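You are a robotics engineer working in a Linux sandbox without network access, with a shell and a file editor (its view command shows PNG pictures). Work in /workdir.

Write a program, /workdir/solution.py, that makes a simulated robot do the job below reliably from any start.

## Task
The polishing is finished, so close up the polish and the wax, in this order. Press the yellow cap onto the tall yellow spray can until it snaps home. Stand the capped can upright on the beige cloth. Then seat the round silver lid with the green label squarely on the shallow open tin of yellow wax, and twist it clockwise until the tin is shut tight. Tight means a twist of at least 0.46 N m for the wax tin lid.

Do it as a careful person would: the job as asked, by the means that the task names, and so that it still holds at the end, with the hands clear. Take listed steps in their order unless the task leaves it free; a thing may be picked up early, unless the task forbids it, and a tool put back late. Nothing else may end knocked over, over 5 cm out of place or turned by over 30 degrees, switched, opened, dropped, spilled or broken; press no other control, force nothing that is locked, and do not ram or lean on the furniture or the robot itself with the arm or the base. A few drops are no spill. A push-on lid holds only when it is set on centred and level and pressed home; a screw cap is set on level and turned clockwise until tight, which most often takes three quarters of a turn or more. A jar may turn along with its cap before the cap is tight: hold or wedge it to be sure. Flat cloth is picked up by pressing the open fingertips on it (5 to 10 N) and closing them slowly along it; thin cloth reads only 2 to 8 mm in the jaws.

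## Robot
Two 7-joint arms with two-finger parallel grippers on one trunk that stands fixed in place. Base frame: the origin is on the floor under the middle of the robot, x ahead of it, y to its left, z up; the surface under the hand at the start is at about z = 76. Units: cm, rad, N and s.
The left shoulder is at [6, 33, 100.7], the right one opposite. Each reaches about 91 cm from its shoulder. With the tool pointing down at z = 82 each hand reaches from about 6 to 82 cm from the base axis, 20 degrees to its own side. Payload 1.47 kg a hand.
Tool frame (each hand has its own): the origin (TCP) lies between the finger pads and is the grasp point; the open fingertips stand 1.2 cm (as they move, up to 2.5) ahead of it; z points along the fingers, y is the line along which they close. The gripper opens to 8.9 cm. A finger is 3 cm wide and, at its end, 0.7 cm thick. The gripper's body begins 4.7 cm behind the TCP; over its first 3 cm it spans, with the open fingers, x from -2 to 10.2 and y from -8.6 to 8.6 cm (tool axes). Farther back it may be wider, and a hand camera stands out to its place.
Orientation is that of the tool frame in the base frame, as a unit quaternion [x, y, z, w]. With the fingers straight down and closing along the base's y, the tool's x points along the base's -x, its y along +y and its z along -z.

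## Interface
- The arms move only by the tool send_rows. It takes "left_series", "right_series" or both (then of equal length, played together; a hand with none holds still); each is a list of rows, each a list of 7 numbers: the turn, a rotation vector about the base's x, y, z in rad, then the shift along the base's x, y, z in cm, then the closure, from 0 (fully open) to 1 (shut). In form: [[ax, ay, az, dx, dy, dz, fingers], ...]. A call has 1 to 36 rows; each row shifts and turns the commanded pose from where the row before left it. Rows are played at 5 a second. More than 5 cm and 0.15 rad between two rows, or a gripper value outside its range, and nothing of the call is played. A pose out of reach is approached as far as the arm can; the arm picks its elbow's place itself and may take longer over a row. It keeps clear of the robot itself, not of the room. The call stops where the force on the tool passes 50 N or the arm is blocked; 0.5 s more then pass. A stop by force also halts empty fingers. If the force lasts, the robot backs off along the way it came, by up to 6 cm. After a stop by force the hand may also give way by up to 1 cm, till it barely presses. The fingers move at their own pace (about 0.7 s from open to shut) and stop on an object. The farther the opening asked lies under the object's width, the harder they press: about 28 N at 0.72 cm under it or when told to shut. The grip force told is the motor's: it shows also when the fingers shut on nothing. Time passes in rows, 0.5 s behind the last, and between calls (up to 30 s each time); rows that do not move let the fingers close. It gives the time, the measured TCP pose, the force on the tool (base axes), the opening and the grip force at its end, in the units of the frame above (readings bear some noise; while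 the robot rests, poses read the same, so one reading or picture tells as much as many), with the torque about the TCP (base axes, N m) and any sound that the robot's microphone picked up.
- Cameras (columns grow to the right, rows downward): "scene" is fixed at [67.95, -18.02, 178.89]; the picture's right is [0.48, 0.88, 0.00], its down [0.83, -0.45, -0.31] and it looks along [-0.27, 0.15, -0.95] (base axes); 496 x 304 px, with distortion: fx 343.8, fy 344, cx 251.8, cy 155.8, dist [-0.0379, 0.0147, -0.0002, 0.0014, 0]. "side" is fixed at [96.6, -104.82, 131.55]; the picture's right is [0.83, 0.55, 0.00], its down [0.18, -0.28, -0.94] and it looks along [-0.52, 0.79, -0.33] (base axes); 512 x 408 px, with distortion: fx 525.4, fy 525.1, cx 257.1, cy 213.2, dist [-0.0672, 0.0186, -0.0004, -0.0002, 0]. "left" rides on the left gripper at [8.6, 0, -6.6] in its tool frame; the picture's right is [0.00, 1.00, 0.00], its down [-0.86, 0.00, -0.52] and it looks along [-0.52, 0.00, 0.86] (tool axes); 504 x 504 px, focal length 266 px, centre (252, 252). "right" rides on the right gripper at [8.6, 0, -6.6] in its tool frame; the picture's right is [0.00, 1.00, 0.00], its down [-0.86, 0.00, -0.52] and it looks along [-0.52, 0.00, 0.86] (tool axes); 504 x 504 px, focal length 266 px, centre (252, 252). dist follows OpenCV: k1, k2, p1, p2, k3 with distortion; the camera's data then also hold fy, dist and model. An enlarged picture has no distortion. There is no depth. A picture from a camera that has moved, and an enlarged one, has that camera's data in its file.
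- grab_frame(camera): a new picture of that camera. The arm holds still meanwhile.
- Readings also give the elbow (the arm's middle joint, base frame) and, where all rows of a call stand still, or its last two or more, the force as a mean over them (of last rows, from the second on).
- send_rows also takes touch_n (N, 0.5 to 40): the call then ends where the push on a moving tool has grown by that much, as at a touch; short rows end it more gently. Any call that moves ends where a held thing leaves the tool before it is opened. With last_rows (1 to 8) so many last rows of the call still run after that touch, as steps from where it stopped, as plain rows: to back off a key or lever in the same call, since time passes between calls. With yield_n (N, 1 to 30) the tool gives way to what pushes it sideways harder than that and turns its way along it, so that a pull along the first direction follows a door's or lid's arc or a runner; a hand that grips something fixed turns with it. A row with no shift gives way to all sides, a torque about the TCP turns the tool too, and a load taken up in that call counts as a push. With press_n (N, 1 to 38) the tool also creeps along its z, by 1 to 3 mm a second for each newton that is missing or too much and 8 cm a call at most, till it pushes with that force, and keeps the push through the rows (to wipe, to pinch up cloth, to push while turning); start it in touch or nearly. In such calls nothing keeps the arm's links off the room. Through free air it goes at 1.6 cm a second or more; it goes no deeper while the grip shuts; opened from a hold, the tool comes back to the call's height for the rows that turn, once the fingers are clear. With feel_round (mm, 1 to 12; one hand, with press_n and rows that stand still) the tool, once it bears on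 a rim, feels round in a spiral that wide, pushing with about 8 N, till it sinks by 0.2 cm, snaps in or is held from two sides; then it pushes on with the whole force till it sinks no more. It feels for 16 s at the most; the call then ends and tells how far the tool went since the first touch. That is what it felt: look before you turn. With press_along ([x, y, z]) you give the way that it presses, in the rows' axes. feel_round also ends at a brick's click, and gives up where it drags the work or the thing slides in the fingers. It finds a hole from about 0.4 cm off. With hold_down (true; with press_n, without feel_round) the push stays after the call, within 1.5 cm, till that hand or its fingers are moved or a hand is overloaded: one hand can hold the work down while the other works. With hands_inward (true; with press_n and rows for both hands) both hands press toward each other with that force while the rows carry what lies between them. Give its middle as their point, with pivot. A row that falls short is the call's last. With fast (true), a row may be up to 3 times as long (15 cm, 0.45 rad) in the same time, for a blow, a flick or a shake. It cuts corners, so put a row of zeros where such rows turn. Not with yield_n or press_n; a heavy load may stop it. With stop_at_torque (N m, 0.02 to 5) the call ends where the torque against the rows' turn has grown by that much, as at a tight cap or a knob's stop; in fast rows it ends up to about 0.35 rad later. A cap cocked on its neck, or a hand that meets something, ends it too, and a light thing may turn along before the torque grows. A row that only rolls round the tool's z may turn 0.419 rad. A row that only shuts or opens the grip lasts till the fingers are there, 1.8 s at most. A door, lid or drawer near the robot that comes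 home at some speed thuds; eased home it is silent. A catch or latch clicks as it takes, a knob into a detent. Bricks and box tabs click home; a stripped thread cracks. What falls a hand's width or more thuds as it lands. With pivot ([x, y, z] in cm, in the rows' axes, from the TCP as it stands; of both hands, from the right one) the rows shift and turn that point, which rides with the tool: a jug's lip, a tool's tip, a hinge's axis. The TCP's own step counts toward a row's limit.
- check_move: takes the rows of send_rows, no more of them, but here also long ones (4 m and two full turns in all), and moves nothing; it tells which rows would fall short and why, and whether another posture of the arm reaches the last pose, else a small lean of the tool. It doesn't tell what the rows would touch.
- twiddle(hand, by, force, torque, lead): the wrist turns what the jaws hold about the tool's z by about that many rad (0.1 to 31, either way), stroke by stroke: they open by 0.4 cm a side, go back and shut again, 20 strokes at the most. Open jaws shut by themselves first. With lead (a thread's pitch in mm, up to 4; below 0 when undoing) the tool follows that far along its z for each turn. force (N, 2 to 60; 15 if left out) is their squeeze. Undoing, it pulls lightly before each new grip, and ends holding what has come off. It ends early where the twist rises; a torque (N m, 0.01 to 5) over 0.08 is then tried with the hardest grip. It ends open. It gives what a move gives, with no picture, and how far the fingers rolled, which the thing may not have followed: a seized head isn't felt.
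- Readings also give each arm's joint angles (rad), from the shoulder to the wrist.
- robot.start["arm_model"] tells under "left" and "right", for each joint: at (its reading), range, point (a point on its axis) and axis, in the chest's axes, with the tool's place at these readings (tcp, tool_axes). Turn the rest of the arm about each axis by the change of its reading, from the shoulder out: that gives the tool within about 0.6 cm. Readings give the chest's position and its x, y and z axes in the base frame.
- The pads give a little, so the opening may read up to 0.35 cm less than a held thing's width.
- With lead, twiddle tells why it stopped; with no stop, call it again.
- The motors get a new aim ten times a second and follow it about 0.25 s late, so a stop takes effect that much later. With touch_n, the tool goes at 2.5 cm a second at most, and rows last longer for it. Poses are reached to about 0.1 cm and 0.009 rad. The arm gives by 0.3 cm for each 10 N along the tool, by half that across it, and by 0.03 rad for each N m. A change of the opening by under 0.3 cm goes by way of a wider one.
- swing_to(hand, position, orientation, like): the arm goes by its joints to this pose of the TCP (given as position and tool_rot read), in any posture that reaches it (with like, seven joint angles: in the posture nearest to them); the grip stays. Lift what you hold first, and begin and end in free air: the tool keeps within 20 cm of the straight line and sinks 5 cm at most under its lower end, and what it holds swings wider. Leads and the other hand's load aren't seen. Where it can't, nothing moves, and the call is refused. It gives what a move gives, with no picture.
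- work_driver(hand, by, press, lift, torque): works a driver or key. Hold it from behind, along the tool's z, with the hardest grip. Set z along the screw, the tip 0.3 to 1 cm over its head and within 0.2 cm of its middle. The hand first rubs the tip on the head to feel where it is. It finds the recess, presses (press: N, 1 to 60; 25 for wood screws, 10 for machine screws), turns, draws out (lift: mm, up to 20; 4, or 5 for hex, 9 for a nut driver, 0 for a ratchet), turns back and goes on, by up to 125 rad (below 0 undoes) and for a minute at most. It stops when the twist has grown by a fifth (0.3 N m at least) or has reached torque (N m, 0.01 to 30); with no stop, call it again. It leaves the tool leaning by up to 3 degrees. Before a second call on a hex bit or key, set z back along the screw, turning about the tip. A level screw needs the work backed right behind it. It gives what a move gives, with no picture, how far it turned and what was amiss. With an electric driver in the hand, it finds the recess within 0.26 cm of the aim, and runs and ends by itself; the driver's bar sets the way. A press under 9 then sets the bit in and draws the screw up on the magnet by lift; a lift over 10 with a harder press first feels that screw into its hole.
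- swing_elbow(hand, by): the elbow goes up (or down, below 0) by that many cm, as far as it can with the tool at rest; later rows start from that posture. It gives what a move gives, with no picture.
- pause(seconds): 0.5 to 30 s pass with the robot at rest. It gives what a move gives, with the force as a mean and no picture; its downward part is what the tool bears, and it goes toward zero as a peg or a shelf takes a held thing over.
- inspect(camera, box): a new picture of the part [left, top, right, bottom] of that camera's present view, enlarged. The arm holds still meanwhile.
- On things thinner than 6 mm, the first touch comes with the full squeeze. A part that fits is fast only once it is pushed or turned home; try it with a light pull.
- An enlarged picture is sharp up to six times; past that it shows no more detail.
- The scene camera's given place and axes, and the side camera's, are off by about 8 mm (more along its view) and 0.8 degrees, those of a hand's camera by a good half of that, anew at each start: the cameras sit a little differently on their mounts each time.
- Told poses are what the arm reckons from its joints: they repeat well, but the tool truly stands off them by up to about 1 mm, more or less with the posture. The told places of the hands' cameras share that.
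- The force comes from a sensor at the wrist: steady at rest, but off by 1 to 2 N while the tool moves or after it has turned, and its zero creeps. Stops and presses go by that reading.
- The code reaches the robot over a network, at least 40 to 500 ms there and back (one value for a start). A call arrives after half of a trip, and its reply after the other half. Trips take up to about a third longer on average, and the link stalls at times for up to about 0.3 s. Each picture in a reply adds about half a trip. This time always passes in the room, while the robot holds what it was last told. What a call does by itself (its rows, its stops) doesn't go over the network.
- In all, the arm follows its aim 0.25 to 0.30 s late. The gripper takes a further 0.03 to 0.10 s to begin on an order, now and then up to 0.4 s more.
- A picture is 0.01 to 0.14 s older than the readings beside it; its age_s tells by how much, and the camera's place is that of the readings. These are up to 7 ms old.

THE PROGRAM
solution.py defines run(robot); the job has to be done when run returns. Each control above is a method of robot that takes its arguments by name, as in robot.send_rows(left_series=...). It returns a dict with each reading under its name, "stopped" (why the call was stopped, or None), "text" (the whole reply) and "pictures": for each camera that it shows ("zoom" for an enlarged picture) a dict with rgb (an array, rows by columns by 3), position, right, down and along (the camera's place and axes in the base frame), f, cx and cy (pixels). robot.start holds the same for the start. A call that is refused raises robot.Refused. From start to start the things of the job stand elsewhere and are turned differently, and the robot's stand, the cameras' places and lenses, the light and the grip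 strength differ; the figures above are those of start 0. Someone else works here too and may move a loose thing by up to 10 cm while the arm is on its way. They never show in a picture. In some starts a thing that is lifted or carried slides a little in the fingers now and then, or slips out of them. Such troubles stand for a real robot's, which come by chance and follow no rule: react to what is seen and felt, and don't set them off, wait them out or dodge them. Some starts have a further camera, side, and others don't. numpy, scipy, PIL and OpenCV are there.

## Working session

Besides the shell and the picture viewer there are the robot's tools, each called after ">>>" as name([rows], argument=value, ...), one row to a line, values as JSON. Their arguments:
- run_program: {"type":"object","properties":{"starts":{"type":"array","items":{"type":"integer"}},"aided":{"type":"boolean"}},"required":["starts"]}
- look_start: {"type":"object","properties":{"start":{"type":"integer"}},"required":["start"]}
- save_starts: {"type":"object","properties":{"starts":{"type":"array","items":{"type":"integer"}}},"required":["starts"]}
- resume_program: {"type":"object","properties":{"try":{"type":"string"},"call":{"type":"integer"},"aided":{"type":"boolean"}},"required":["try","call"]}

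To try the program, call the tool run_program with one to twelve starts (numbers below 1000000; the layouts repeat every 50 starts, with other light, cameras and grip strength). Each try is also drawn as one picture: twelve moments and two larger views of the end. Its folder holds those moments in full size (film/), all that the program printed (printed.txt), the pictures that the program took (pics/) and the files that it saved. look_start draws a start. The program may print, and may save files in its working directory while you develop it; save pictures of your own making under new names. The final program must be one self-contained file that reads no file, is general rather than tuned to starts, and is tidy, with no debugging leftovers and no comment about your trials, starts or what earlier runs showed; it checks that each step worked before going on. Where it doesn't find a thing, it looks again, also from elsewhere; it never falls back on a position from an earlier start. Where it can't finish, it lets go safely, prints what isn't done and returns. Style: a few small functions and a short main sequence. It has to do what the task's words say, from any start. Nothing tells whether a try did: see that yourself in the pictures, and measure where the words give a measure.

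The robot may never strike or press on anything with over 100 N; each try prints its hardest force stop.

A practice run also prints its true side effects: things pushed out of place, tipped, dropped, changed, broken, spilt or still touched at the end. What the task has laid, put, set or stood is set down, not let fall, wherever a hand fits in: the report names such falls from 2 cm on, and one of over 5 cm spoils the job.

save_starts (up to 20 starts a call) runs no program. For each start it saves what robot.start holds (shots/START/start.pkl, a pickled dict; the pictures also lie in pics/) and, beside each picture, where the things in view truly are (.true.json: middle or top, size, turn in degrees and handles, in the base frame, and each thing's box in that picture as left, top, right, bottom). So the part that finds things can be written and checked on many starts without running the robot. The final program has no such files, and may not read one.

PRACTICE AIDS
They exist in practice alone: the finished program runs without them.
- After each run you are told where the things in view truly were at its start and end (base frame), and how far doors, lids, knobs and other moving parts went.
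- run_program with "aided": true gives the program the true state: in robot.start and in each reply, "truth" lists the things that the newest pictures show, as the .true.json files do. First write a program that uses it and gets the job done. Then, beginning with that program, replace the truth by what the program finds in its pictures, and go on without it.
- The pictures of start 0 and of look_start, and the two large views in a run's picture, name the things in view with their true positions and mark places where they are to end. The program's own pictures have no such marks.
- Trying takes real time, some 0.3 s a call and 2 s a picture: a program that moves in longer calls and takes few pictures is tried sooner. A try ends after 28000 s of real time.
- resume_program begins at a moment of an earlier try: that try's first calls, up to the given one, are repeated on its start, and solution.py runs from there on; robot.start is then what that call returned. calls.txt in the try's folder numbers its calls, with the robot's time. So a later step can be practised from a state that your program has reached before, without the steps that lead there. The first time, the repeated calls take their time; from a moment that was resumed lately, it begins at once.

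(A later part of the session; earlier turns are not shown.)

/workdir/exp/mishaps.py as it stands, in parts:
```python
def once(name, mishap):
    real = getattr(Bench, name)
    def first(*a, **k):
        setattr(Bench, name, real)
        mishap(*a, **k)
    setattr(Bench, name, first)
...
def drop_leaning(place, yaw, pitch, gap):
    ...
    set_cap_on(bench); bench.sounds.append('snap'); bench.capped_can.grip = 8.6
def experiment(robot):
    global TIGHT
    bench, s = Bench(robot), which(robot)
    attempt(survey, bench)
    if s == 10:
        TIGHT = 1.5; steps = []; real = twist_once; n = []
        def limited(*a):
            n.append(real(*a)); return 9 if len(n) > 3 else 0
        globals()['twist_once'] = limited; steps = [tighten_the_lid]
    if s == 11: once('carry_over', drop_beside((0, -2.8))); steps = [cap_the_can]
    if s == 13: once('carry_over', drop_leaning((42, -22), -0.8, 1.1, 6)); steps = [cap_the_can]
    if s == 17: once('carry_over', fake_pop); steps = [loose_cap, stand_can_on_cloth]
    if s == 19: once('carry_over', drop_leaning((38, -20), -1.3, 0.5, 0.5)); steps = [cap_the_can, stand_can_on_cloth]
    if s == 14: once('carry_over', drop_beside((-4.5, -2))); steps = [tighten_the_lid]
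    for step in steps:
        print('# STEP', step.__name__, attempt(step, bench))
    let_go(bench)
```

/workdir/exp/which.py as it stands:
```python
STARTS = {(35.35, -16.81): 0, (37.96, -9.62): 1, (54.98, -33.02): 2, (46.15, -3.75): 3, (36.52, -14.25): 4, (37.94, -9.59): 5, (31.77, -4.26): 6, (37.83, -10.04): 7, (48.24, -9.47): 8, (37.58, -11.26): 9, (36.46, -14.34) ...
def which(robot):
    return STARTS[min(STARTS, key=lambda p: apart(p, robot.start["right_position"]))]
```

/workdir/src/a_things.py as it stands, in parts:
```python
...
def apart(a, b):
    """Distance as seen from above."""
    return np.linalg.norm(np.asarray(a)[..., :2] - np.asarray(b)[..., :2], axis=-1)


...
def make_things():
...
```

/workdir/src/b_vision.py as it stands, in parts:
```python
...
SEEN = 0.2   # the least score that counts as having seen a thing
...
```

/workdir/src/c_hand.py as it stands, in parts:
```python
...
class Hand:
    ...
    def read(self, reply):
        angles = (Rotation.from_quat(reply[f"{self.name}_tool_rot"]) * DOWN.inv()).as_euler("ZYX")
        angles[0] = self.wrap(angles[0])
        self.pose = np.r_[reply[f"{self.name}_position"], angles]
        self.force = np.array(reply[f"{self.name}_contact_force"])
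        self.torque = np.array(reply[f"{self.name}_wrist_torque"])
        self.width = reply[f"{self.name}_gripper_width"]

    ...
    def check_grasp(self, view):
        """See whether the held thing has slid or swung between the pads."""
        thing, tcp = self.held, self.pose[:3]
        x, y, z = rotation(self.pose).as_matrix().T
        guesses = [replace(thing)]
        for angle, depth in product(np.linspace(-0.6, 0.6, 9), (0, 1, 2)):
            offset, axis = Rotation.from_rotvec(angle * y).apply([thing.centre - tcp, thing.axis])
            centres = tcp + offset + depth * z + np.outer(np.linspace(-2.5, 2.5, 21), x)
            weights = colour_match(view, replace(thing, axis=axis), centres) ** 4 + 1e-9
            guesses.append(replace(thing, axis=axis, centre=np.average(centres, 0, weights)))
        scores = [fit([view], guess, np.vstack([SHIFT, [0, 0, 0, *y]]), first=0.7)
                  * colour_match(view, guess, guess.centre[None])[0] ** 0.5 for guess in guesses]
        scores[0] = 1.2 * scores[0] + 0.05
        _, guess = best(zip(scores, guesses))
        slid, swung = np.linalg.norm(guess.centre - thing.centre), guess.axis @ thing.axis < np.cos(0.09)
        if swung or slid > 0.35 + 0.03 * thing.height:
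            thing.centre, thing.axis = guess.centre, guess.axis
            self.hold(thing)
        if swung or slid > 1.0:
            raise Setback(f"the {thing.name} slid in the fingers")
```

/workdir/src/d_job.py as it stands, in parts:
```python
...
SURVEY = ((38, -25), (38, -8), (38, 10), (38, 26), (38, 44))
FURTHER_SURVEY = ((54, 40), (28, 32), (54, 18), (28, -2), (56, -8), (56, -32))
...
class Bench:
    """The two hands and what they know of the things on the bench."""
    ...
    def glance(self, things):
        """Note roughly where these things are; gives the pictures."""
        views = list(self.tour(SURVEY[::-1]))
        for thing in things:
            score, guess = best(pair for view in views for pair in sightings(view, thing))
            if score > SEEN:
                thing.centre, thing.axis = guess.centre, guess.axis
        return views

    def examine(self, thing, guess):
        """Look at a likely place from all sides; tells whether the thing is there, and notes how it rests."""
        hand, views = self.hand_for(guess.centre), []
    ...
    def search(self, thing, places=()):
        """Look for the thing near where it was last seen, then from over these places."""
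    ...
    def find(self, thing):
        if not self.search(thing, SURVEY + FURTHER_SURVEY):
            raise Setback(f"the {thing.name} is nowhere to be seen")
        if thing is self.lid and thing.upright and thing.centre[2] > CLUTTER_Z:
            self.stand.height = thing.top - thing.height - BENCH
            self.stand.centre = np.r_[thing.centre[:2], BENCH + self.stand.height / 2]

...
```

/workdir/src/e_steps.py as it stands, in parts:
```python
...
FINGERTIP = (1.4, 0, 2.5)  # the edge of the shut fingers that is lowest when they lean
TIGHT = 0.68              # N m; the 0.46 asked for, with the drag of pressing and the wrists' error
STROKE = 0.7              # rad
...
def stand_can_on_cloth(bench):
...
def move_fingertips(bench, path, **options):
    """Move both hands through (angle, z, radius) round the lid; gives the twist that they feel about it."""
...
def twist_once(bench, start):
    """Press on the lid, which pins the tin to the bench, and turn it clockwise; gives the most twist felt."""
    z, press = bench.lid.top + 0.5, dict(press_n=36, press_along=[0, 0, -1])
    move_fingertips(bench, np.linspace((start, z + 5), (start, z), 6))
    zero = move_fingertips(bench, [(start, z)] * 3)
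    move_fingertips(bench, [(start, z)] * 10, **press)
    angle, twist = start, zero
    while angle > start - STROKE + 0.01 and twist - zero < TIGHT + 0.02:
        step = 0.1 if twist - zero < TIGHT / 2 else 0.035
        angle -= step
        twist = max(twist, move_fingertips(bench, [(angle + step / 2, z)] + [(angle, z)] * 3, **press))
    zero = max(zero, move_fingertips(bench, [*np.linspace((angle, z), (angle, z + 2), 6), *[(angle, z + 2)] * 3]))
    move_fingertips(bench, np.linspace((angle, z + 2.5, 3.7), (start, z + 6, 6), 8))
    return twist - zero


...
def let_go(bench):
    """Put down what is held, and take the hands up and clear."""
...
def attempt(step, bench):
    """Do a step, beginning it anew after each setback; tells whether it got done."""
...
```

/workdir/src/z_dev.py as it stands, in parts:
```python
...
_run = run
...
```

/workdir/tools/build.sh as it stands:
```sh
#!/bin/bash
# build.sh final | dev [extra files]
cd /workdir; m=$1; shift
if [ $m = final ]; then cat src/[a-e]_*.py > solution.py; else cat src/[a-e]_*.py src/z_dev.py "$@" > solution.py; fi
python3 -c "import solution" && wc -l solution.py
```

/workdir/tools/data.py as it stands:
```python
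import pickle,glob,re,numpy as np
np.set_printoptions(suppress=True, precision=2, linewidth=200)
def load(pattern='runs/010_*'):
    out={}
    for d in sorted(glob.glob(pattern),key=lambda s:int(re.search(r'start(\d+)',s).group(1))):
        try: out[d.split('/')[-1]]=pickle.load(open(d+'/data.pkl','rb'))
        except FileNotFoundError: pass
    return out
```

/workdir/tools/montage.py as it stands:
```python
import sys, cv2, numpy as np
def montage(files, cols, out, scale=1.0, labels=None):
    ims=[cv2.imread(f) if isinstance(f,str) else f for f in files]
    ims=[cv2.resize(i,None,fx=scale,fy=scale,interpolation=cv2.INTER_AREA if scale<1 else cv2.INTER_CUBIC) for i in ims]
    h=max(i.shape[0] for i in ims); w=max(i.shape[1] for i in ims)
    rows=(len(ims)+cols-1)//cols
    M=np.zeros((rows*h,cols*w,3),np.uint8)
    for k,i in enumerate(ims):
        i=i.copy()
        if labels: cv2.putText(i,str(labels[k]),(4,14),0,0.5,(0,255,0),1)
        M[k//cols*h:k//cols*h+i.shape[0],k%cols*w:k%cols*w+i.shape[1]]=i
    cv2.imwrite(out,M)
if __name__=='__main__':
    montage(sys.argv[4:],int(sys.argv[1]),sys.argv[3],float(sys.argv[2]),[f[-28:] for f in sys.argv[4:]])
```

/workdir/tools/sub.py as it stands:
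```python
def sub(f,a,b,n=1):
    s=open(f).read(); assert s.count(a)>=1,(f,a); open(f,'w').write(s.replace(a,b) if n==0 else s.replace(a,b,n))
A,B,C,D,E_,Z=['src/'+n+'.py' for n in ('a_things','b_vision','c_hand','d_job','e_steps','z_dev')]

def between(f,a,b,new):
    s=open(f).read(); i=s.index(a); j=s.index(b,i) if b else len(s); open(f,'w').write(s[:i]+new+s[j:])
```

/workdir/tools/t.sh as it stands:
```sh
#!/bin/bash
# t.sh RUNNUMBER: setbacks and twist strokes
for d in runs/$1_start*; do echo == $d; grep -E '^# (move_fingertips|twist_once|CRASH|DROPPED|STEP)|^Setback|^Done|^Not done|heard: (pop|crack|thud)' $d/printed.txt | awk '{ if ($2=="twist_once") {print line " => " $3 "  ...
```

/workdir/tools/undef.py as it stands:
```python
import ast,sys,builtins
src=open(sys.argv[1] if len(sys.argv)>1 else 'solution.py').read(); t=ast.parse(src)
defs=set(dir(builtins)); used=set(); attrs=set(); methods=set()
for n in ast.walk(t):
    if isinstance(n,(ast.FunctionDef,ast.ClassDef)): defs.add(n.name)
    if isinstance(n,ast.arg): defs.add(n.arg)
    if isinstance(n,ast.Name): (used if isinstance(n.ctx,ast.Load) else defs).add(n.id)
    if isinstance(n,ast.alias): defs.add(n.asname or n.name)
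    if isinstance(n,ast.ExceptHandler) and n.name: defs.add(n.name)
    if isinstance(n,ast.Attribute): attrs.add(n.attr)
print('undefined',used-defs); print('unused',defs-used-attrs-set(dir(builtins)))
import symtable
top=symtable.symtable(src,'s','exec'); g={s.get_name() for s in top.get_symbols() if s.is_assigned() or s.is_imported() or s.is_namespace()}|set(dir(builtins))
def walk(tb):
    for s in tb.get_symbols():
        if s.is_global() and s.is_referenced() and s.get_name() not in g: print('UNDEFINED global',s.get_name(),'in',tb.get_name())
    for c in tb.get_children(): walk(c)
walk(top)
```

View /workdir/view/a.png

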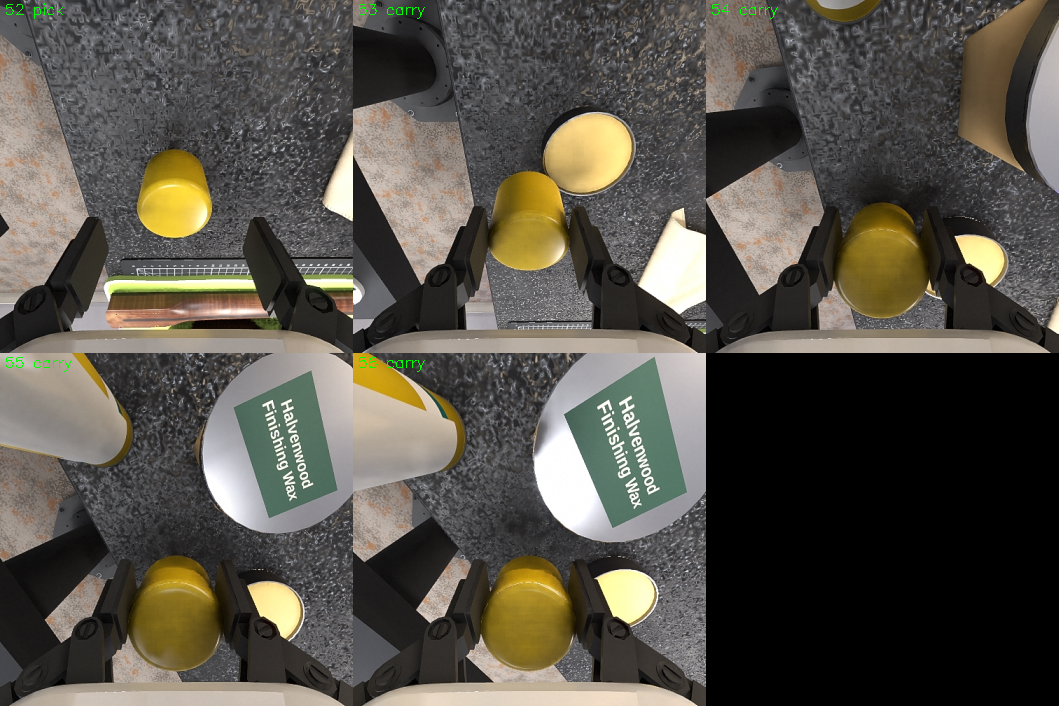

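```bash
cd /workdir && cat tools/gdata.py tools/gtest.py tools/off.py; du -sh runs; df -h . | tail -1
```

```text
exec(open('tools/off.py').read())
N={'spray can':'furniture polish can','capped can':'furniture polish can','yellow cap':'lid','tin lid':'wax tin lid'}
def cases():
    out=[]
    for r in sorted(glob.glob('runs/01[1-9]_*')):
        try: D=pickle.load(open(r+'/data.pkl','rb'))
        except Exception: continue
        for i,d in enumerate(D):
            if not d.get('held') or N[d['held'][0]] not in d['truth']: continue
            name=d['held'][0]; o=d['truth'][N[name]]; R=rotation(d['pose'])
            c=np.array(o['centre'],float)+(1.1*UP if name=='capped can' else 0)
            off=R.inv().apply(c-d['pose'][:3])
            if np.linalg.norm(off)>10: continue
            ax=R.inv().apply(UP); turn=np.degrees(np.arctan2(ax[0],-ax[2]))
            out.append(dict(id=f"{r[5:8]}s{r.split('start')[1]}p{i}",d=d,name=name,off=off,turn=turn,tilt=o['tilt']))
    return out
if __name__=='__main__':
    C=cases(); pickle.dump(C,open('view/gcases.pkl','wb')); print(len(C))
exec(open('tools/off.py').read())
from multiprocessing import Pool
C=pickle.load(open('view/gcases.pkl','rb'))
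T={t.name:t for t in make_things()}
POWER=float(sys.argv[1])
def one(c):
    d=c['d']; v=mk(d,fingers=False); R=rotation(d['pose']); P=d['pose'][:3]
    v.hide(R.apply(list(product((0, 3.9), (-8, 8), (-8, -4.5)))) + P)
    t=T[c['name']]; thing=replace(t,centre=P+R.apply([0,0,t.grip]),axis=R.apply([0,0,-1]))
    h=Hand(Fake,'right',[]); h.pose=d['pose']; h.hold(thing)
    try: h.check_grasp(v); slid=False
    except Setback: slid=True
    o,a=h.grasp; est=np.array([o[0],o[2]-t.grip,np.degrees(np.arctan2(a[0],-a[2]))])
    true=np.array([c['off'][0],c['off'][2]-t.grip,c['turn']])
    return c['name'],c['id'],true,c['tilt'],slid,est
if __name__=='__main__':
    cv2.setNumThreads(1)
    res=Pool(2).map(one,[c for c in C if abs(c['off'][2]-T[c['name']].grip)<2.2 and (len(sys.argv)<3 or sys.argv[2] in c['name'])])
    f=lambda a:' '.join(f'{x:.1f}' for x in a); ok=0
    for r in sorted(res,key=lambda r:(r[0],np.hypot(*r[2][:2])+abs(r[2][2])/10+r[3]/10)):
        e=r[5]-r[2]; tol=1.0 if 'can' in r[0] else 0.3
        if np.hypot(*e[:2])>tol or abs(abs(e[2])-r[3])>4: print(r[0][:3],r[1],f(r[2]),r[3],r[4],'err',f(e))
        else: ok+=1
    print(ok,len(res))
import sys,time; sys.path.insert(0,'tools')
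from data import *
from montage import montage
exec(''.join(open(f).read() for f in sorted(glob.glob('src/[a-e]_*.py'))))
class Fake:
    Refused=KeyError
    start=pickle.load(open('shots/0/start.pkl','rb'))
def mk(d,mount=None,fingers=True):
    v=View(d['pic'],d['mount'].copy() if mount is None else mount)
    if fingers:
        for s in (-1,1): v.hide(rotation(d['pose']).apply(finger_points(d['width'],s))+d['pose'][:3])
    return v
def draw(d,v,t=None,size=440,crop=True):
    im=cv2.resize(d['pic']['rgb'][...,::-1].copy(),None,fx=3,fy=3,interpolation=cv2.INTER_CUBIC)
    im=(255*(im/255.)**0.8).astype(np.uint8)
    hid=cv2.resize(np.isnan(v.layers['yellow']).astype(np.uint8),None,fx=3,fy=3,interpolation=0)>0; im[hid,0]=120
    if t is not None:
        P,_=outline(v,t); uv=v.project(P); _,px,_,_=match_edges(v,t,0.2)
        lo=np.maximum((uv.min(0)*3-60).astype(int),0); hi=(uv.max(0)*3+60).astype(int)
        if not crop: lo=np.array([0,0]); hi=np.array(im.shape[1::-1])
        r=max(1,int((hi-lo).max()/size*1.6))
        for p in uv: cv2.circle(im,tuple(int(round(3*x+1)) for x in p),r,(0,0,255),-1)
        for p in px: cv2.circle(im,tuple(int(round(3*x+1)) for x in p),r,(255,255,0),-1)
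        im=im[lo[1]:hi[1],lo[0]:hi[0]]
    k=size/max(im.shape); return cv2.resize(im,None,fx=k,fy=k,interpolation=cv2.INTER_AREA)
4.9G	runs
/dev/vda        252G  6.4G   75G   8% /
```

```bash
cd /workdir && python3 tools/gdata.py && python3 - <<'E'
exec(open('tools/off.py').read())
C=pickle.load(open('view/gcases.pkl','rb')); T={t.name:t for t in make_things()}
for c in C:
    o=c['off']-[0,0,T[c['name']].grip]
    if np.linalg.norm(o)>0.7 or c['tilt']>4: print(c['id'],c['name'],o.round(1),round(c['turn']),c['tilt'],c['d']['width'])
E
```

```text
292
011s0p21 spray can [-1.2 -0.   2.1] 0 1 5.64
012s1p73 tin lid [ 1.1 -0.  -2.3] 0 32 8.29
012s1p74 tin lid [ 1.1 -0.  -2.3] 0 33 8.29
012s2p21 spray can [-0.   0.   1.6] 0 0 5.68
012s4p75 tin lid [ 1.2 -0.1 -3.3] 0 12 8.44
012s4p87 tin lid [ 1.4  0.1 -3.3] -8 4 8.44
012s4p88 tin lid [ 1.4  0.1 -3.3] -8 5 8.4
012s4p127 tin lid [ 0.2 -0.  -3.4] -11 3 8.56
012s4p165 tin lid [-0.   0.1 -3.2] -15 3 8.6
012s7p21 spray can [-2.1  0.2  1.3] 0 22 5.69
012s7p22 spray can [-2.1  0.4  0.9] 0 22 5.72
012s7p23 spray can [-2.   0.1  0.5] 0 22 5.65
012s7p82 tin lid [ 0.7 -0.   1.1] 0 5 8.35
012s7p83 tin lid [ 2.1  0.  -3.3] 1 2 8.24
013s1p28 spray can [-1.1  0.   1.4] 7 0 5.63
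013s1p29 spray can [-0.9  0.   1.4] 0 0 5.63
013s1p30 spray can [-2.2  0.   1. ] 16 0 5.63
013s1p31 spray can [-1.  -0.1  1.3] 0 0 5.63
013s1p32 spray can [-2.9  0.   0.9] 22 0 5.63
013s1p40 yellow cap [ 0.5 -0.   0.7] -8 0 5.68
013s1p41 yellow cap [ 0.8 -0.   0.1] 0 0 5.68
013s1p42 yellow cap [-1.1 -0.   2.1] 5 0 5.68
013s1p43 yellow cap [ 0.4 -0.   0.6] 0 0 5.68
013s1p44 yellow cap [-0.5  0.   0.8] 15 0 5.68
013s1p45 yellow cap [-0.8 -0.1  2.1] 0 0 5.68
013s1p53 tin lid [ 0.8 -0.1  0.7] 0 0 8.61
013s1p54 tin lid [-0.1 -0.   0.6] -7 10 8.61
013s1p55 tin lid [ 0.5 -1.3  0.4] 0 47 6.35
013s1p56 tin lid [-0.6 -1.8  3.7] 13 52 2.61
013s1p57 tin lid [ 1.  -1.9  3.8] 1 51 2.49
013s1p77 capped can [-0.8 -0.1  1.1] 0 0 5.68
013s1p78 capped can [-0.7  0.   1.9] 0 0 5.68
013s1p79 capped can [ 1.1 -0.   0. ] -4 0 5.63
013s1p80 capped can [1.1 0.  0.4] 0 0 5.63
013s1p81 capped can [-0.  -0.   0.9] -3 0 5.68
013s1p82 capped can [-0.8 -0.   0.8] 0 0 5.68
013s2p28 spray can [ 1.3 -0.   0.7] -9 0 5.64
013s2p29 spray can [ 0.  -0.   0.8] 0 0 5.64
013s2p31 spray can [-0.9 -0.   0.5] 0 0 5.64
013s2p33 spray can [0.6 0.1 1.6] 0 0 5.64
013s2p40 yellow cap [ 0.7 -0.   0.1] -1 1 5.68
013s2p41 yellow cap [-0.7 -0.   0.8] 0 0 5.68
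013s2p42 yellow cap [-1.1 -0.   1.1] -2 0 5.68
013s2p44 yellow cap [ 0.5 -0.   1.4] 10 1 5.68
013s2p52 tin lid [-0.5 -0.1  0.9] 7 0 8.6
013s2p53 tin lid [0.8 0.  0.4] 0 0 8.6
013s2p55 tin lid [0.6 0.  0.7] 0 0 8.6
013s2p57 tin lid [-1.   0.   0.8] 0 0 8.6
013s2p78 capped can [0.3 0.  1. ] 0 0 5.68
013s2p80 capped can [-0.9  0.1  2.1] 0 0 5.68
013s2p81 capped can [-0.9  0.1  1.7] 6 0 5.68
013s2p82 capped can [-0.2  0.   0.7] 0 0 5.68
013s7p28 spray can [1.3 0.  1.1] -5 0 5.69
013s7p29 spray can [0.7 0.1 1.3] 0 0 5.69
013s7p30 spray can [0.4 0.  0.7] -8 0 5.69
013s7p31 spray can [-0.9  0.1  0.6] 0 0 5.69
013s7p32 spray can [-2.9  0.   0.9] 22 0 5.69
013s7p42 yellow cap [ 1.  -0.   0.7] 5 0 5.69
013s7p43 yellow cap [ 0.1 -0.   2. ] 0 0 5.69
013s7p44 yellow cap [ 0.7 -0.   0.7] -4 0 5.69
013s7p45 yellow cap [-0.3  0.   1.8] 0 0 5.69
013s7p52 tin lid [-0.9  0.   0.2] -9 1 8.6
013s7p53 tin lid [-0.6  0.   0.4] 0 1 8.6
014s2p22 tin lid [ 0.   0.  -0.1] 0 6 8.56
014s2p41 tin lid [-0.1  0.   0.7] 0 0 8.32
014s2p42 tin lid [-0.  -0.1  0.8] 0 0 8.32
014s4p42 tin lid [0.3 0.  0.8] 0 1 8.6
014s4p43 tin lid [0.3 0.  0.8] 0 0 8.6
014s4p62 tin lid [0.2 0.  0.9] 0 0 8.6
014s4p63 tin lid [0.2 0.  0.9] 0 0 8.6
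014s4p82 tin lid [0.3 0.  0.8] 0 0 8.53
014s4p83 tin lid [0.3 0.  0.8] 0 0 8.53
014s7p41 tin lid [-0.  -0.1  0.8] 0 0 8.32
014s7p42 tin lid [ 0.  -0.   0.9] -1 0 8.32
014s7p70 tin lid [-0.  -0.   0.8] 0 0 8.32
014s7p71 tin lid [ 0.  -0.   0.8] 0 1 8.32
014s7p83 spray can [-2.5  0.2  1.3] 0 23 5.65
014s7p84 spray can [-2.   0.1  1.6] 25 5 5.65
015s7p73 yellow cap [-0.   0.1 -1.7] 0 0 5.54
015s7p74 yellow cap [-0.   0.  -1.6] -1 1 5.54
016s7p34 yellow cap [ 0.1 -0.  -0.8] 0 2 5.62
016s7p87 tin lid [-0.1 -0.   0.9] 0 1 8.35
018s10p44 tin lid [-0.   0.   0.9] 0 0 8.56
018s13p39 yellow cap [-0.3 -0.1 -0.1] 71 90 5.67
018s13p53 yellow cap [-1.   0.   3.3] 0 1 5.59
018s13p54 yellow cap [-1.8  0.   0.9] 7 18 5.59
018s13p55 yellow cap [-1.8 -0.   1. ] 17 8 5.59
018s13p56 yellow cap [-1.8 -0.   1. ] 8 17 5.59
018s14p46 tin lid [-0.1 -0.   0.7] -1 0 8.53
```

```bash
cd /workdir && sed -i 's/if abs(c\[.off.\]\[2\]-T\[c\[.name.\]\].grip)<2.2 and/if c["off"][2]-T[c["name"]].grip>-2.2 and abs(c["off"][1])<1 and/' tools/gtest.py && time python3 tools/gtest.py 1 cap | tail -20; python3 - <<'E'
import sys; sys.path.insert(0,'tools')
from sub import *
sub(C,'product(np.linspace(-0.6, 0.6, 9), (0, 1, 2))','product(np.linspace(-0.6, 0.6, 9), range(4))')
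E
time python3 tools/gtest.py 1 | tail -40
```

```text
cap 013s1p80 1.1 0.4 0.0 0 True err -0.8 0.5 5.2
yel 015s7p72 -0.0 -0.3 -0.1 0 False err 0.0 0.3 0.1
yel 015s7p73 -0.0 -1.7 -0.2 0 False err 0.1 0.8 0.2
yel 018s13p53 -1.0 3.3 0.1 1 True err 1.1 -0.6 21.6
yel 018s13p54 -1.8 0.9 7.0 18 True err -0.6 0.5 9.6
yel 018s13p46 -0.1 -0.3 70.5 0 True err 0.3 0.9 -35.1
yel 018s13p39 -0.3 -0.1 70.7 90 True err -0.3 -0.2 -85.1
154 161
cap 013s1p80 1.1 0.4 0.0 0 True err -0.8 0.5 5.2
spr 013s1p32 -2.9 0.9 21.7 0 True err -1.1 0.4 5.3
tin 014s4p23 0.3 -0.2 -0.1 0 False err -0.3 0.2 0.1
tin 017s5p26 0.0 -0.3 0.0 0 False err -0.0 0.3 -0.0
tin 014s7p62 -0.1 0.3 0.1 0 False err 0.1 -0.3 -0.1
tin 014s4p22 0.3 -0.2 -0.3 0 False err -0.3 0.2 0.3
tin 014s2p69 -0.1 0.3 0.1 0 False err 0.1 -0.3 -0.1
tin 014s7p63 -0.1 0.3 0.3 0 False err 0.1 -0.3 -0.3
tin 014s4p21 0.3 -0.2 0.1 1 False err -0.3 0.2 -0.1
tin 014s2p70 -0.1 0.3 1.1 1 False err 0.1 -0.3 -1.1
tin 013s7p53 -0.6 0.4 -0.0 1 True err -0.6 2.7 -20.0
tin 014s4p42 0.3 0.8 0.2 1 False err -0.3 0.1 -0.2
tin 012s7p82 0.7 1.1 0.3 5 True err 0.1 -0.4 1.3
tin 013s7p52 -0.9 0.2 -8.5 1 True err -0.2 0.4 -2.7
tin 018s14p34 0.1 -0.1 -18.7 2 True err -0.5 1.1 -8.0
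tin 013s1p54 -0.1 0.6 -6.8 10 False err 0.1 -0.8 4.7
yel 015s7p72 -0.0 -0.3 -0.1 0 False err 0.0 0.3 0.1
yel 015s7p73 -0.0 -1.7 -0.2 0 False err 0.1 0.8 0.2
yel 018s13p54 -1.8 0.9 7.0 18 True err -0.6 0.5 9.6
yel 018s13p46 -0.1 -0.3 70.5 0 True err 0.3 0.9 -35.1
yel 018s13p39 -0.3 -0.1 70.7 90 True err -0.3 -0.2 -85.1
260 281
real	1m11.667s
user	2m13.587s
sys	0m0.384s

real	2m32.551s
user	4m53.638s
sys	0m0.665s
```

```bash
cd /workdir && python3 - <<'E'
import sys; sys.path.insert(0,'tools')
from sub import *
sub(C,'product(np.linspace(-0.6, 0.6, 9), range(4))','product(np.linspace(-0.6, 0.6, 9), np.arange(min(thing.height + 1, 4)))')
sub(D,'''        if score > SEEN:
            thing.centre, thing.axis = guess.centre, guess.axis
        return score > SEEN

    def handiness''','''        if score > SEEN:
            trust = 1 if apart(guess.centre, thing.centre) > 0.35 else 0.35
            thing.centre, thing.axis = thing.centre + trust * (guess.centre - thing.centre), guess.axis
        return score > SEEN

    def handiness''')
sub(D,'''        if not self.search(thing, SURVEY + FURTHER_SURVEY):
''','''        if not self.search(thing, SURVEY + FURTHER_SURVEY):
            if thing is self.capped_can:
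                self.sounds.clear()   # the cap may have come off unheard
''')
between(E_,'''    angle, twist = start, zero
''','''    zero = max(zero''','''    twist = zero
    for angle in np.linspace(start - 0.1, start - STROKE, 7):
        twist = max(twist, move_fingertips(bench, [(angle + 0.05, z)] + [(angle, z)] * 3, **press))
        if twist - zero > TIGHT + 0.08:
            break
''')
sub(E_,'TIGHT = 0.68 ','TIGHT = 0.64 ')
s=open('exp/mishaps.py').read()
s=s[:s.index('def experiment')]+'''def experiment(robot):
    s = which(robot)
    if s not in (17, 19): return _run(robot)
    bench = Bench(robot)
    attempt(survey, bench)
    attempt(loose_cap if s == 17 else cap_the_can, bench)
    once('carry_over', fake_pop if s == 17 else drop_leaning((36, -20), -1.0, 0.5, 0.5))
    for _ in range(4):
        try: stand_can_on_cloth(bench); print('Done'); break
        except Setback as e: print('Setback', e); let_go(bench)
    let_go(bench)
'''
open('exp/mishaps.py','w').write(s)
E
bash tools/build.sh dev exp/which.py exp/mishaps.py; python3 tools/undef.py
```

```text
1132 solution.py
undefined set()
unused {'experiment', '_', '__init__', 'drop_beside', '__getattr__'}
UNDEFINED global self in top
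```

>>> run_program(starts=[17,19,5,11,12,15,16,18], aided=true)

```text
start 17: the program ran to its end; ended at 510 s after 240 calls; force stops 0; side effects: none; picture: runs/019_start17/film.png
truly, at the start (base frame, cm): furniture polish can middle [44.7, 19.8, 85.7], turned 14.0 degrees; polishing cloth middle [61.6, -27.0, 76.8], its own corners [[55.5, -14.0, 76.1], [63.4, -29.1, 76.1], [65.8, -39.9, 76.1], [75.4, -25.9, 76.1]], 70% lying open; wax tin middle [38.3, -8.2, 77.1], turned 136.0 degrees; wax tin lid middle [45.0, 8.0, 83.5], turned -90.0 degrees; maple test block middle [45.0, 8.0, 79.5], turned -90.0 degrees; lid middle [41.0, -20.0, 78.6], turned -90.0 degrees
truly, at the end (base frame, cm): furniture polish can middle [63.0, -27.8, 85.9], turned 14.0 degrees; polishing cloth middle [61.6, -27.0, 76.6], its own corners [[55.6, -13.9, 76.1], [63.1, -29.2, 76.0], [65.9, -39.9, 76.1], [75.4, -25.8, 76.3]], 70% lying open; wax tin middle [38.3, -8.2, 77.1], turned 136.0 degrees; lid middle [62.9, -27.5, 95.1], turned -89.0 degrees
truly, parts that move: first tuning key turns from 0 (shut) to 360 (open) degrees: 0 at the start, 0 to 0 on the way, 0 at the end; second tuning key turns from 0 (shut) to 360 (open) degrees: 0 at the start, 0 to 0 on the way, 0 at the end; third tuning key turns from 0 (shut) to 360 (open) degrees: 0 at the start, 0 to 0 on the way, 0 at the end; fourth tuning key turns from 0 (shut) to 360 (open) degrees: -0 at the start, -0 to -0 on the way, -0 at the end; fifth tuning key turns from 0 (shut) to 360 (open) degrees: 0 at the start, 0 to 0 on the way, 0 at the end

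start 19: the program ran to its end; ended at 832 s after 403 calls; force stops 0; side effects: polish tipped; polish was dropped, not set down; picture: runs/019_start19/film.png
truly, at the start (base frame, cm): furniture polish can middle [49.9, 12.4, 85.7], turned 111.0 degrees; polishing cloth middle [56.6, -32.0, 76.8], its own corners [[50.6, -19.0, 76.1], [58.4, -34.1, 76.1], [60.9, -44.9, 76.1], [70.4, -30.9, 76.1]], 70% lying open; wax tin middle [43.7, -6.7, 77.1], turned -155.0 degrees; wax tin lid middle [40.0, 3.0, 83.5], turned -90.0 degrees; lid middle [36.0, -25.0, 78.6], turned -90.0 degrees; maple test block middle [40.0, 3.0, 79.5], turned -90.0 degrees; bench brush middle [56.8, 21.9, 78.3], turned -90.0 degrees
truly, at the end (base frame, cm): furniture polish can middle [37.6, -27.6, 78.9], turned -152.0 degrees; polishing cloth middle [56.6, -32.0, 76.8], its own corners [[50.6, -19.0, 76.1], [58.4, -34.1, 76.1], [60.9, -44.9, 76.1], [70.4, -30.9, 76.1]], 70% lying open; wax tin middle [43.7, -6.7, 77.1], turned -155.0 degrees; lid middle [42.0, -35.8, 78.8], turned 28.0 degrees
truly, parts that move: second tuning key turns from 0 (shut) to 360 (open) degrees: 0 at the start, 0 to 0 on the way, 0 at the end; third tuning key turns from 0 (shut) to 360 (open) degrees: 0 at the start, 0 to 0 on the way, 0 at the end

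start 5: the program ran to its end; ended at 452 s after 249 calls; force stops 0; side effects: none; picture: runs/019_start5/film.png
truly, at the start (base frame, cm): furniture polish can middle [43.7, 41.3, 85.7], turned -37.0 degrees; polishing cloth middle [61.6, -27.0, 76.8], its own corners [[55.5, -14.0, 76.1], [63.4, -29.1, 76.1], [65.8, -39.9, 76.1], [75.4, -25.9, 76.1]], 70% lying open; wax tin middle [51.2, -1.7, 77.1], turned -87.0 degrees; wax tin lid middle [45.0, 8.0, 83.5], turned -90.0 degrees; lid middle [41.0, -20.0, 78.6], turned -90.0 degrees; maple test block middle [45.0, 8.0, 79.5], turned -90.0 degrees; cross screwdriver middle [59.5, 2.0, 77.5], turned -86.0 degrees; penlight battery middle [69.0, -6.5, 78.5], turned -90.0 degrees
truly, at the end (base frame, cm): furniture polish can middle [63.1, -27.8, 85.9], turned -41.0 degrees; polishing cloth middle [61.6, -27.0, 76.6], its own corners [[55.6, -13.9, 76.1], [63.2, -29.2, 76.0], [65.9, -39.9, 76.1], [75.4, -25.9, 76.3]], 70% lying open; wax tin middle [51.7, -1.5, 77.1], turned -98.0 degrees; lid middle [63.0, -27.6, 95.1], turned -95.0 degrees
truly, parts that move: first tuning key turns from 0 (shut) to 360 (open) degrees: 0 at the start, 0 to 0 on the way, 0 at the end; second tuning key turns from 0 (shut) to 360 (open) degrees: 0 at the start, 0 to 0 on the way, 0 at the end; third tuning key turns from 0 (shut) to 360 (open) degrees: 0 at the start, 0 to 0 on the way, 0 at the end; fourth tuning key turns from 0 (shut) to 360 (open) degrees: -0 at the start, -0 to -0 on the way, -0 at the end; fifth tuning key turns from 0 (shut) to 360 (open) degrees: 0 at the start, 0 to 0 on the way, 0 at the end

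start 11: the program ran to its end; ended at 399 s after 219 calls; force stops 0; side effects: none; picture: runs/019_start11/film.png
truly, at the start (base frame, cm): furniture polish can middle [33.7, 15.3, 85.7], turned -138.0 degrees; polishing cloth middle [61.6, -22.0, 76.8], its own corners [[55.5, -9.0, 76.1], [63.4, -24.1, 76.1], [65.9, -34.9, 76.1], [75.4, -20.9, 76.1]], 70% lying open; wax tin middle [35.6, -3.2, 77.1], turned -109.0 degrees; wax tin lid middle [45.0, 13.0, 83.5], turned -90.0 degrees; maple test block middle [45.0, 13.0, 79.5], turned -90.0 degrees; lid middle [41.0, -15.0, 78.6], turned -90.0 degrees; cross screwdriver middle [59.5, 7.0, 77.5], turned -86.0 degrees; spare pickup middle [65.5, 12.0, 76.8], turned -90.0 degrees; bench brush middle [61.8, 31.9, 78.3], turned -90.0 degrees
truly, at the end (base frame, cm): furniture polish can middle [63.4, -23.2, 85.9], turned -138.0 degrees; polishing cloth middle [61.6, -22.0, 76.6], its own corners [[55.6, -8.9, 76.1], [63.1, -24.2, 76.0], [65.9, -34.9, 76.1], [75.4, -20.8, 76.3]], 70% lying open; wax tin middle [35.9, -2.9, 77.1], turned -115.0 degrees; lid middle [63.3, -23.0, 95.1], turned -98.0 degrees; wax tin lid middle [35.9, -2.9, 78.1], turned 153.0 degrees; guitar neck middle [63.9, -45.7, 78.7], turned -90.0 degrees
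truly, parts that move: first tuning key turns from 0 (shut) to 360 (open) degrees: 0 at the start, 0 to 0 on the way, 0 at the end; second tuning key turns from 0 (shut) to 360 (open) degrees: 0 at the start, 0 to 0 on the way, 0 at the end; third tuning key turns from 0 (shut) to 360 (open) degrees: 0 at the start, 0 to 0 on the way, 0 at the end; fourth tuning key turns from 0 (shut) to 360 (open) degrees: -0 at the start, -0 to -0 on the way, -0 at the end; fifth tuning key turns from 0 (shut) to 360 (open) degrees: 0 at the start, 0 to 0 on the way, 0 at the end

start 12: the program ran to its end; ended at 500 s after 249 calls; force stops 0; side effects: none; picture: runs/019_start12/film.png
truly, at the start (base frame, cm): furniture polish can middle [37.4, 25.7, 85.7], turned 92.0 degrees; polishing cloth middle [56.6, -32.0, 76.8], its own corners [[50.5, -19.0, 76.1], [58.4, -34.1, 76.1], [60.8, -44.9, 76.1], [70.4, -30.9, 76.1]], 70% lying open; wax tin middle [40.7, -9.5, 77.1], turned 79.0 degrees; wax tin lid middle [40.0, 3.0, 83.5], turned -90.0 degrees; maple test block middle [40.0, 3.0, 79.5], turned -90.0 degrees; lid middle [36.0, -25.0, 78.6], turned -90.0 degrees; bench brush middle [56.8, 21.9, 78.3], turned -90.0 degrees; cross screwdriver middle [54.5, -3.0, 77.5], turned -86.0 degrees; spare pickup middle [60.5, 2.0, 76.8], turned -90.0 degrees
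truly, at the end (base frame, cm): furniture polish can middle [58.1, -33.1, 85.9], turned 92.0 degrees; polishing cloth middle [56.6, -32.0, 76.6], its own corners [[50.6, -18.9, 76.1], [58.1, -34.2, 76.0], [60.9, -44.9, 76.1], [70.4, -30.9, 76.2]], 70% lying open; wax tin middle [41.1, -9.2, 77.1], turned 72.0 degrees; lid middle [58.0, -32.9, 95.1], turned -91.0 degrees; wax tin lid middle [41.1, -9.2, 78.1], turned 161.0 degrees
truly, parts that move: first tuning key turns from 0 (shut) to 360 (open) degrees: 0 at the start, 0 to 0 on the way, 0 at the end; second tuning key turns from 0 (shut) to 360 (open) degrees: 0 at the start, 0 to 0 on the way, 0 at the end; third tuning key turns from 0 (shut) to 360 (open) degrees: 0 at the start, 0 to 0 on the way, 0 at the end; fourth tuning key turns from 0 (shut) to 360 (open) degrees: -0 at the start, -0 to -0 on the way, -0 at the end; fifth tuning key turns from 0 (shut) to 360 (open) degrees: 0 at the start, 0 to 0 on the way, 0 at the end

start 15: the program ran to its end; ended at 534 s after 248 calls; force stops 0; side effects: none; picture: runs/019_start15/film.png
truly, at the start (base frame, cm): furniture polish can middle [48.1, 23.0, 85.7], turned -165.0 degrees; polishing cloth middle [56.6, -27.0, 76.8], its own corners [[50.5, -14.0, 76.1], [58.4, -29.1, 76.1], [60.8, -39.9, 76.1], [70.4, -25.9, 76.1]], 70% lying open; wax tin middle [32.3, -1.6, 77.1], turned -163.0 degrees; wax tin lid middle [40.0, 8.0, 83.5], turned -90.0 degrees; maple test block middle [40.0, 8.0, 79.5], turned -90.0 degrees; lid middle [36.0, -20.0, 78.6], turned -90.0 degrees
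truly, at the end (base frame, cm): furniture polish can middle [58.1, -27.8, 85.9], turned -165.0 degrees; polishing cloth middle [56.6, -27.0, 76.5], its own corners [[50.6, -13.9, 76.1], [58.2, -29.1, 76.0], [60.9, -39.9, 76.1], [70.4, -25.9, 76.2]], 70% lying open; wax tin middle [32.5, -1.4, 77.1], turned -177.0 degrees; lid middle [58.0, -27.6, 95.1], turned -90.0 degrees; guitar neck middle [58.9, -50.7, 78.7], turned -90.0 degrees; bench brush middle [56.8, 26.9, 78.3], turned -90.0 degrees
truly, parts that move: first tuning key turns from 0 (shut) to 360 (open) degrees: 0 at the start, 0 to 0 on the way, 0 at the end; second tuning key turns from 0 (shut) to 360 (open) degrees: 0 at the start, 0 to 0 on the way, 0 at the end; third tuning key turns from 0 (shut) to 360 (open) degrees: 0 at the start, 0 to 0 on the way, 0 at the end; fourth tuning key turns from 0 (shut) to 360 (open) degrees: -0 at the start, -0 to -0 on the way, -0 at the end; fifth tuning key turns from 0 (shut) to 360 (open) degrees: 0 at the start, 0 to 0 on the way, 0 at the end

start 16: the program ran to its end; ended at 517 s after 276 calls; force stops 0; side effects: none; picture: runs/019_start16/film.png
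truly, at the start (base frame, cm): furniture polish can middle [45.0, 40.1, 85.7], turned -172.0 degrees; polishing cloth middle [56.6, -32.0, 76.8], its own corners [[50.5, -19.0, 76.1], [58.4, -34.1, 76.1], [60.8, -44.9, 76.1], [70.4, -30.9, 76.1]], 70% lying open; wax tin middle [40.5, -15.5, 77.1], turned 14.0 degrees; wax tin lid middle [40.0, 3.0, 83.5], turned -90.0 degrees; maple test block middle [40.0, 3.0, 79.5], turned -90.0 degrees; lid middle [36.0, -25.0, 78.6], turned -90.0 degrees; bench brush middle [56.8, 21.9, 78.3], turned -90.0 degrees
truly, at the end (base frame, cm): furniture polish can middle [58.0, -32.8, 85.9], turned -171.0 degrees; polishing cloth middle [56.7, -32.0, 76.6], its own corners [[50.6, -18.9, 76.1], [58.2, -34.1, 76.0], [60.9, -44.9, 76.1], [70.4, -30.9, 76.2]], 70% lying open; wax tin middle [41.8, -14.8, 77.1], turned -1.0 degrees; lid middle [57.9, -32.6, 95.1], turned -92.0 degrees; wax tin lid middle [41.8, -14.8, 78.1], turned 91.0 degrees
truly, parts that move: second tuning key turns from 0 (shut) to 360 (open) degrees: 0 at the start, 0 to 0 on the way, 0 at the end; third tuning key turns from 0 (shut) to 360 (open) degrees: 0 at the start, 0 to 0 on the way, 0 at the end; fourth tuning key turns from 0 (shut) to 360 (open) degrees: -0 at the start, -0 to -0 on the way, -0 at the end; fifth tuning key turns from 0 (shut) to 360 (open) degrees: 0 at the start, 0 to 0 on the way, 0 at the end; first tuning key turns from 0 (shut) to 360 (open) degrees: 0 at the start, 0 to 0 on the way, 0 at the end; sixth tuning key turns from 0 (shut) to 360 (open) degrees: -0 at the start, -0 to -0 on the way, -0 at the end

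start 18: the program ran to its end; ended at 640 s after 329 calls; force stops 0; side effects: none; picture: runs/019_start18/film.png
truly, at the start (base frame, cm): furniture polish can middle [43.6, 40.2, 85.7], turned 115.0 degrees; polishing cloth middle [66.6, -32.0, 76.8], its own corners [[60.5, -19.0, 76.1], [68.4, -34.1, 76.1], [70.8, -44.9, 76.1], [80.4, -30.9, 76.1]], 70% lying open; wax tin middle [41.5, -11.7, 77.1], turned 28.0 degrees; lid middle [46.0, -25.0, 78.6], turned -90.0 degrees; wax tin lid middle [50.0, 3.0, 83.5], turned -90.0 degrees; maple test block middle [50.0, 3.0, 79.5], turned -90.0 degrees
truly, at the end (base frame, cm): furniture polish can middle [68.1, -32.7, 85.9], turned 115.0 degrees; polishing cloth middle [66.6, -32.0, 76.6], its own corners [[60.6, -18.9, 76.1], [68.2, -34.1, 76.0], [70.9, -44.9, 76.1], [80.4, -30.9, 76.1]], 70% lying open; wax tin middle [42.7, -10.7, 77.1], turned -47.0 degrees; lid middle [68.0, -32.4, 95.1], turned -90.0 degrees; wax tin lid middle [42.7, -10.7, 78.1], turned 138.0 degrees
truly, parts that move: second tuning key turns from 0 (shut) to 360 (open) degrees: 0 at the start, 0 to 0 on the way, 0 at the end; third tuning key turns from 0 (shut) to 360 (open) degrees: 0 at the start, 0 to 0 on the way, 0 at the end; first tuning key turns from 0 (shut) to 360 (open) degrees: 0 at the start, 0 to 0 on the way, 0 at the end; fourth tuning key turns from 0 (shut) to 360 (open) degrees: -0 at the start, -0 to -0 on the way, -0 at the end; fifth tuning key turns from 0 (shut) to 360 (open) degrees: 0 at the start, 0 to 0 on the way, 0 at the end; sixth tuning key turns from 0 (shut) to 360 (open) degrees: -0 at the start, -0 to -0 on the way, -0 at the end
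```

```bash
cd /workdir; bash tools/t.sh 019
```

```text
== runs/019_start11
 -.05 -.02 -.07 -.12 .01 -.02 .10 .05 .02 .22 .32 -.02 -.06 => .34 (tin -112.0 rel 279)
 -.03 -.05 -.20 .16 .47 .69 -.01 .00 => .70 (tin -115.0 rel 268)
Done.
== runs/019_start12
 .08 .02 .02 -.10 .13 .08 .10 .13 .18 .34 .36 .05 .03 => .31 (tin 76.0 rel 105)
 .09 .06 -.22 .16 .46 .71 .76 .83 -.01 .01 => .76 (tin 72.0 rel 89)
Done.
== runs/019_start15
 -.06 -.02 -.02 -.15 -.01 .08 .06 .08 .13 .22 .31 -.04 -.02 => .33 (tin -172.0 rel 350)
 -.01 -.02 -.15 .15 .38 .59 .65 .83 -.00 -.06 => .83 (tin -177.0 rel 331)
Done.
== runs/019_start16
 .04 .03 .03 -.10 .05 .10 .05 .05 .07 .08 .10 -.05 .01 => .07 (tin -3.0 rel 194)
 .06 .00 -.07 .10 .11 .09 .06 .05 .07 .07 -.04 .02 => .11 (tin .0 rel 156)
 -.01 .03 -.07 .10 .10 .06 .04 .01 .02 .12 -.00 -.01 => .09 (tin 5.0 rel 116)
 -.01 -.04 -.17 .14 .30 .42 .49 .65 .68 .80 -.02 .00 => .82 (tin -1.0 rel 92)
Done.
== runs/019_start17
Setback pop on purpose
Done
== runs/019_start18
Setback: the lid does not sit squarely on the tin
 .01 .05 .05 -.07 .02 .03 .03 .02 .10 .16 .26 -.04 .03 => .21 (tin -44.0 rel 203)
 -.01 -.02 -.10 .16 .33 .68 .78 .00 -.01 => .78 (tin -47.0 rel 185)
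Done.
== runs/019_start19
 r 227.2 [ 37.8 -22.69 93.38 -1. .5 -. ] f [-.6 .1 . ] t [-.01 -.1 -.04] w 8.88 .0 heard: thud
# DROPPED {'name': 'furniture polish can', 'centre': [37.6, -27.6, 78.9], 'size': [5.7, 5.7, 19.5], 'yaw': -152.0, 'tilt': 90, 'foot_top_z': [75.1, 82.6]}
Setback dropped on purpose
Setback the capped can is nowhere to be seen
Setback the spray can is nowhere to be seen
Setback the spray can is nowhere to be seen
== runs/019_start5
 .03 .02 .07 -.12 .09 .11 .12 .04 .08 .19 .16 .02 .04 => .11 (tin -93.0 rel 274)
 .01 .07 -.06 .23 .40 .72 .68 .71 .84 .03 .05 => .77 (tin -98.0 rel 254)
Done.
```

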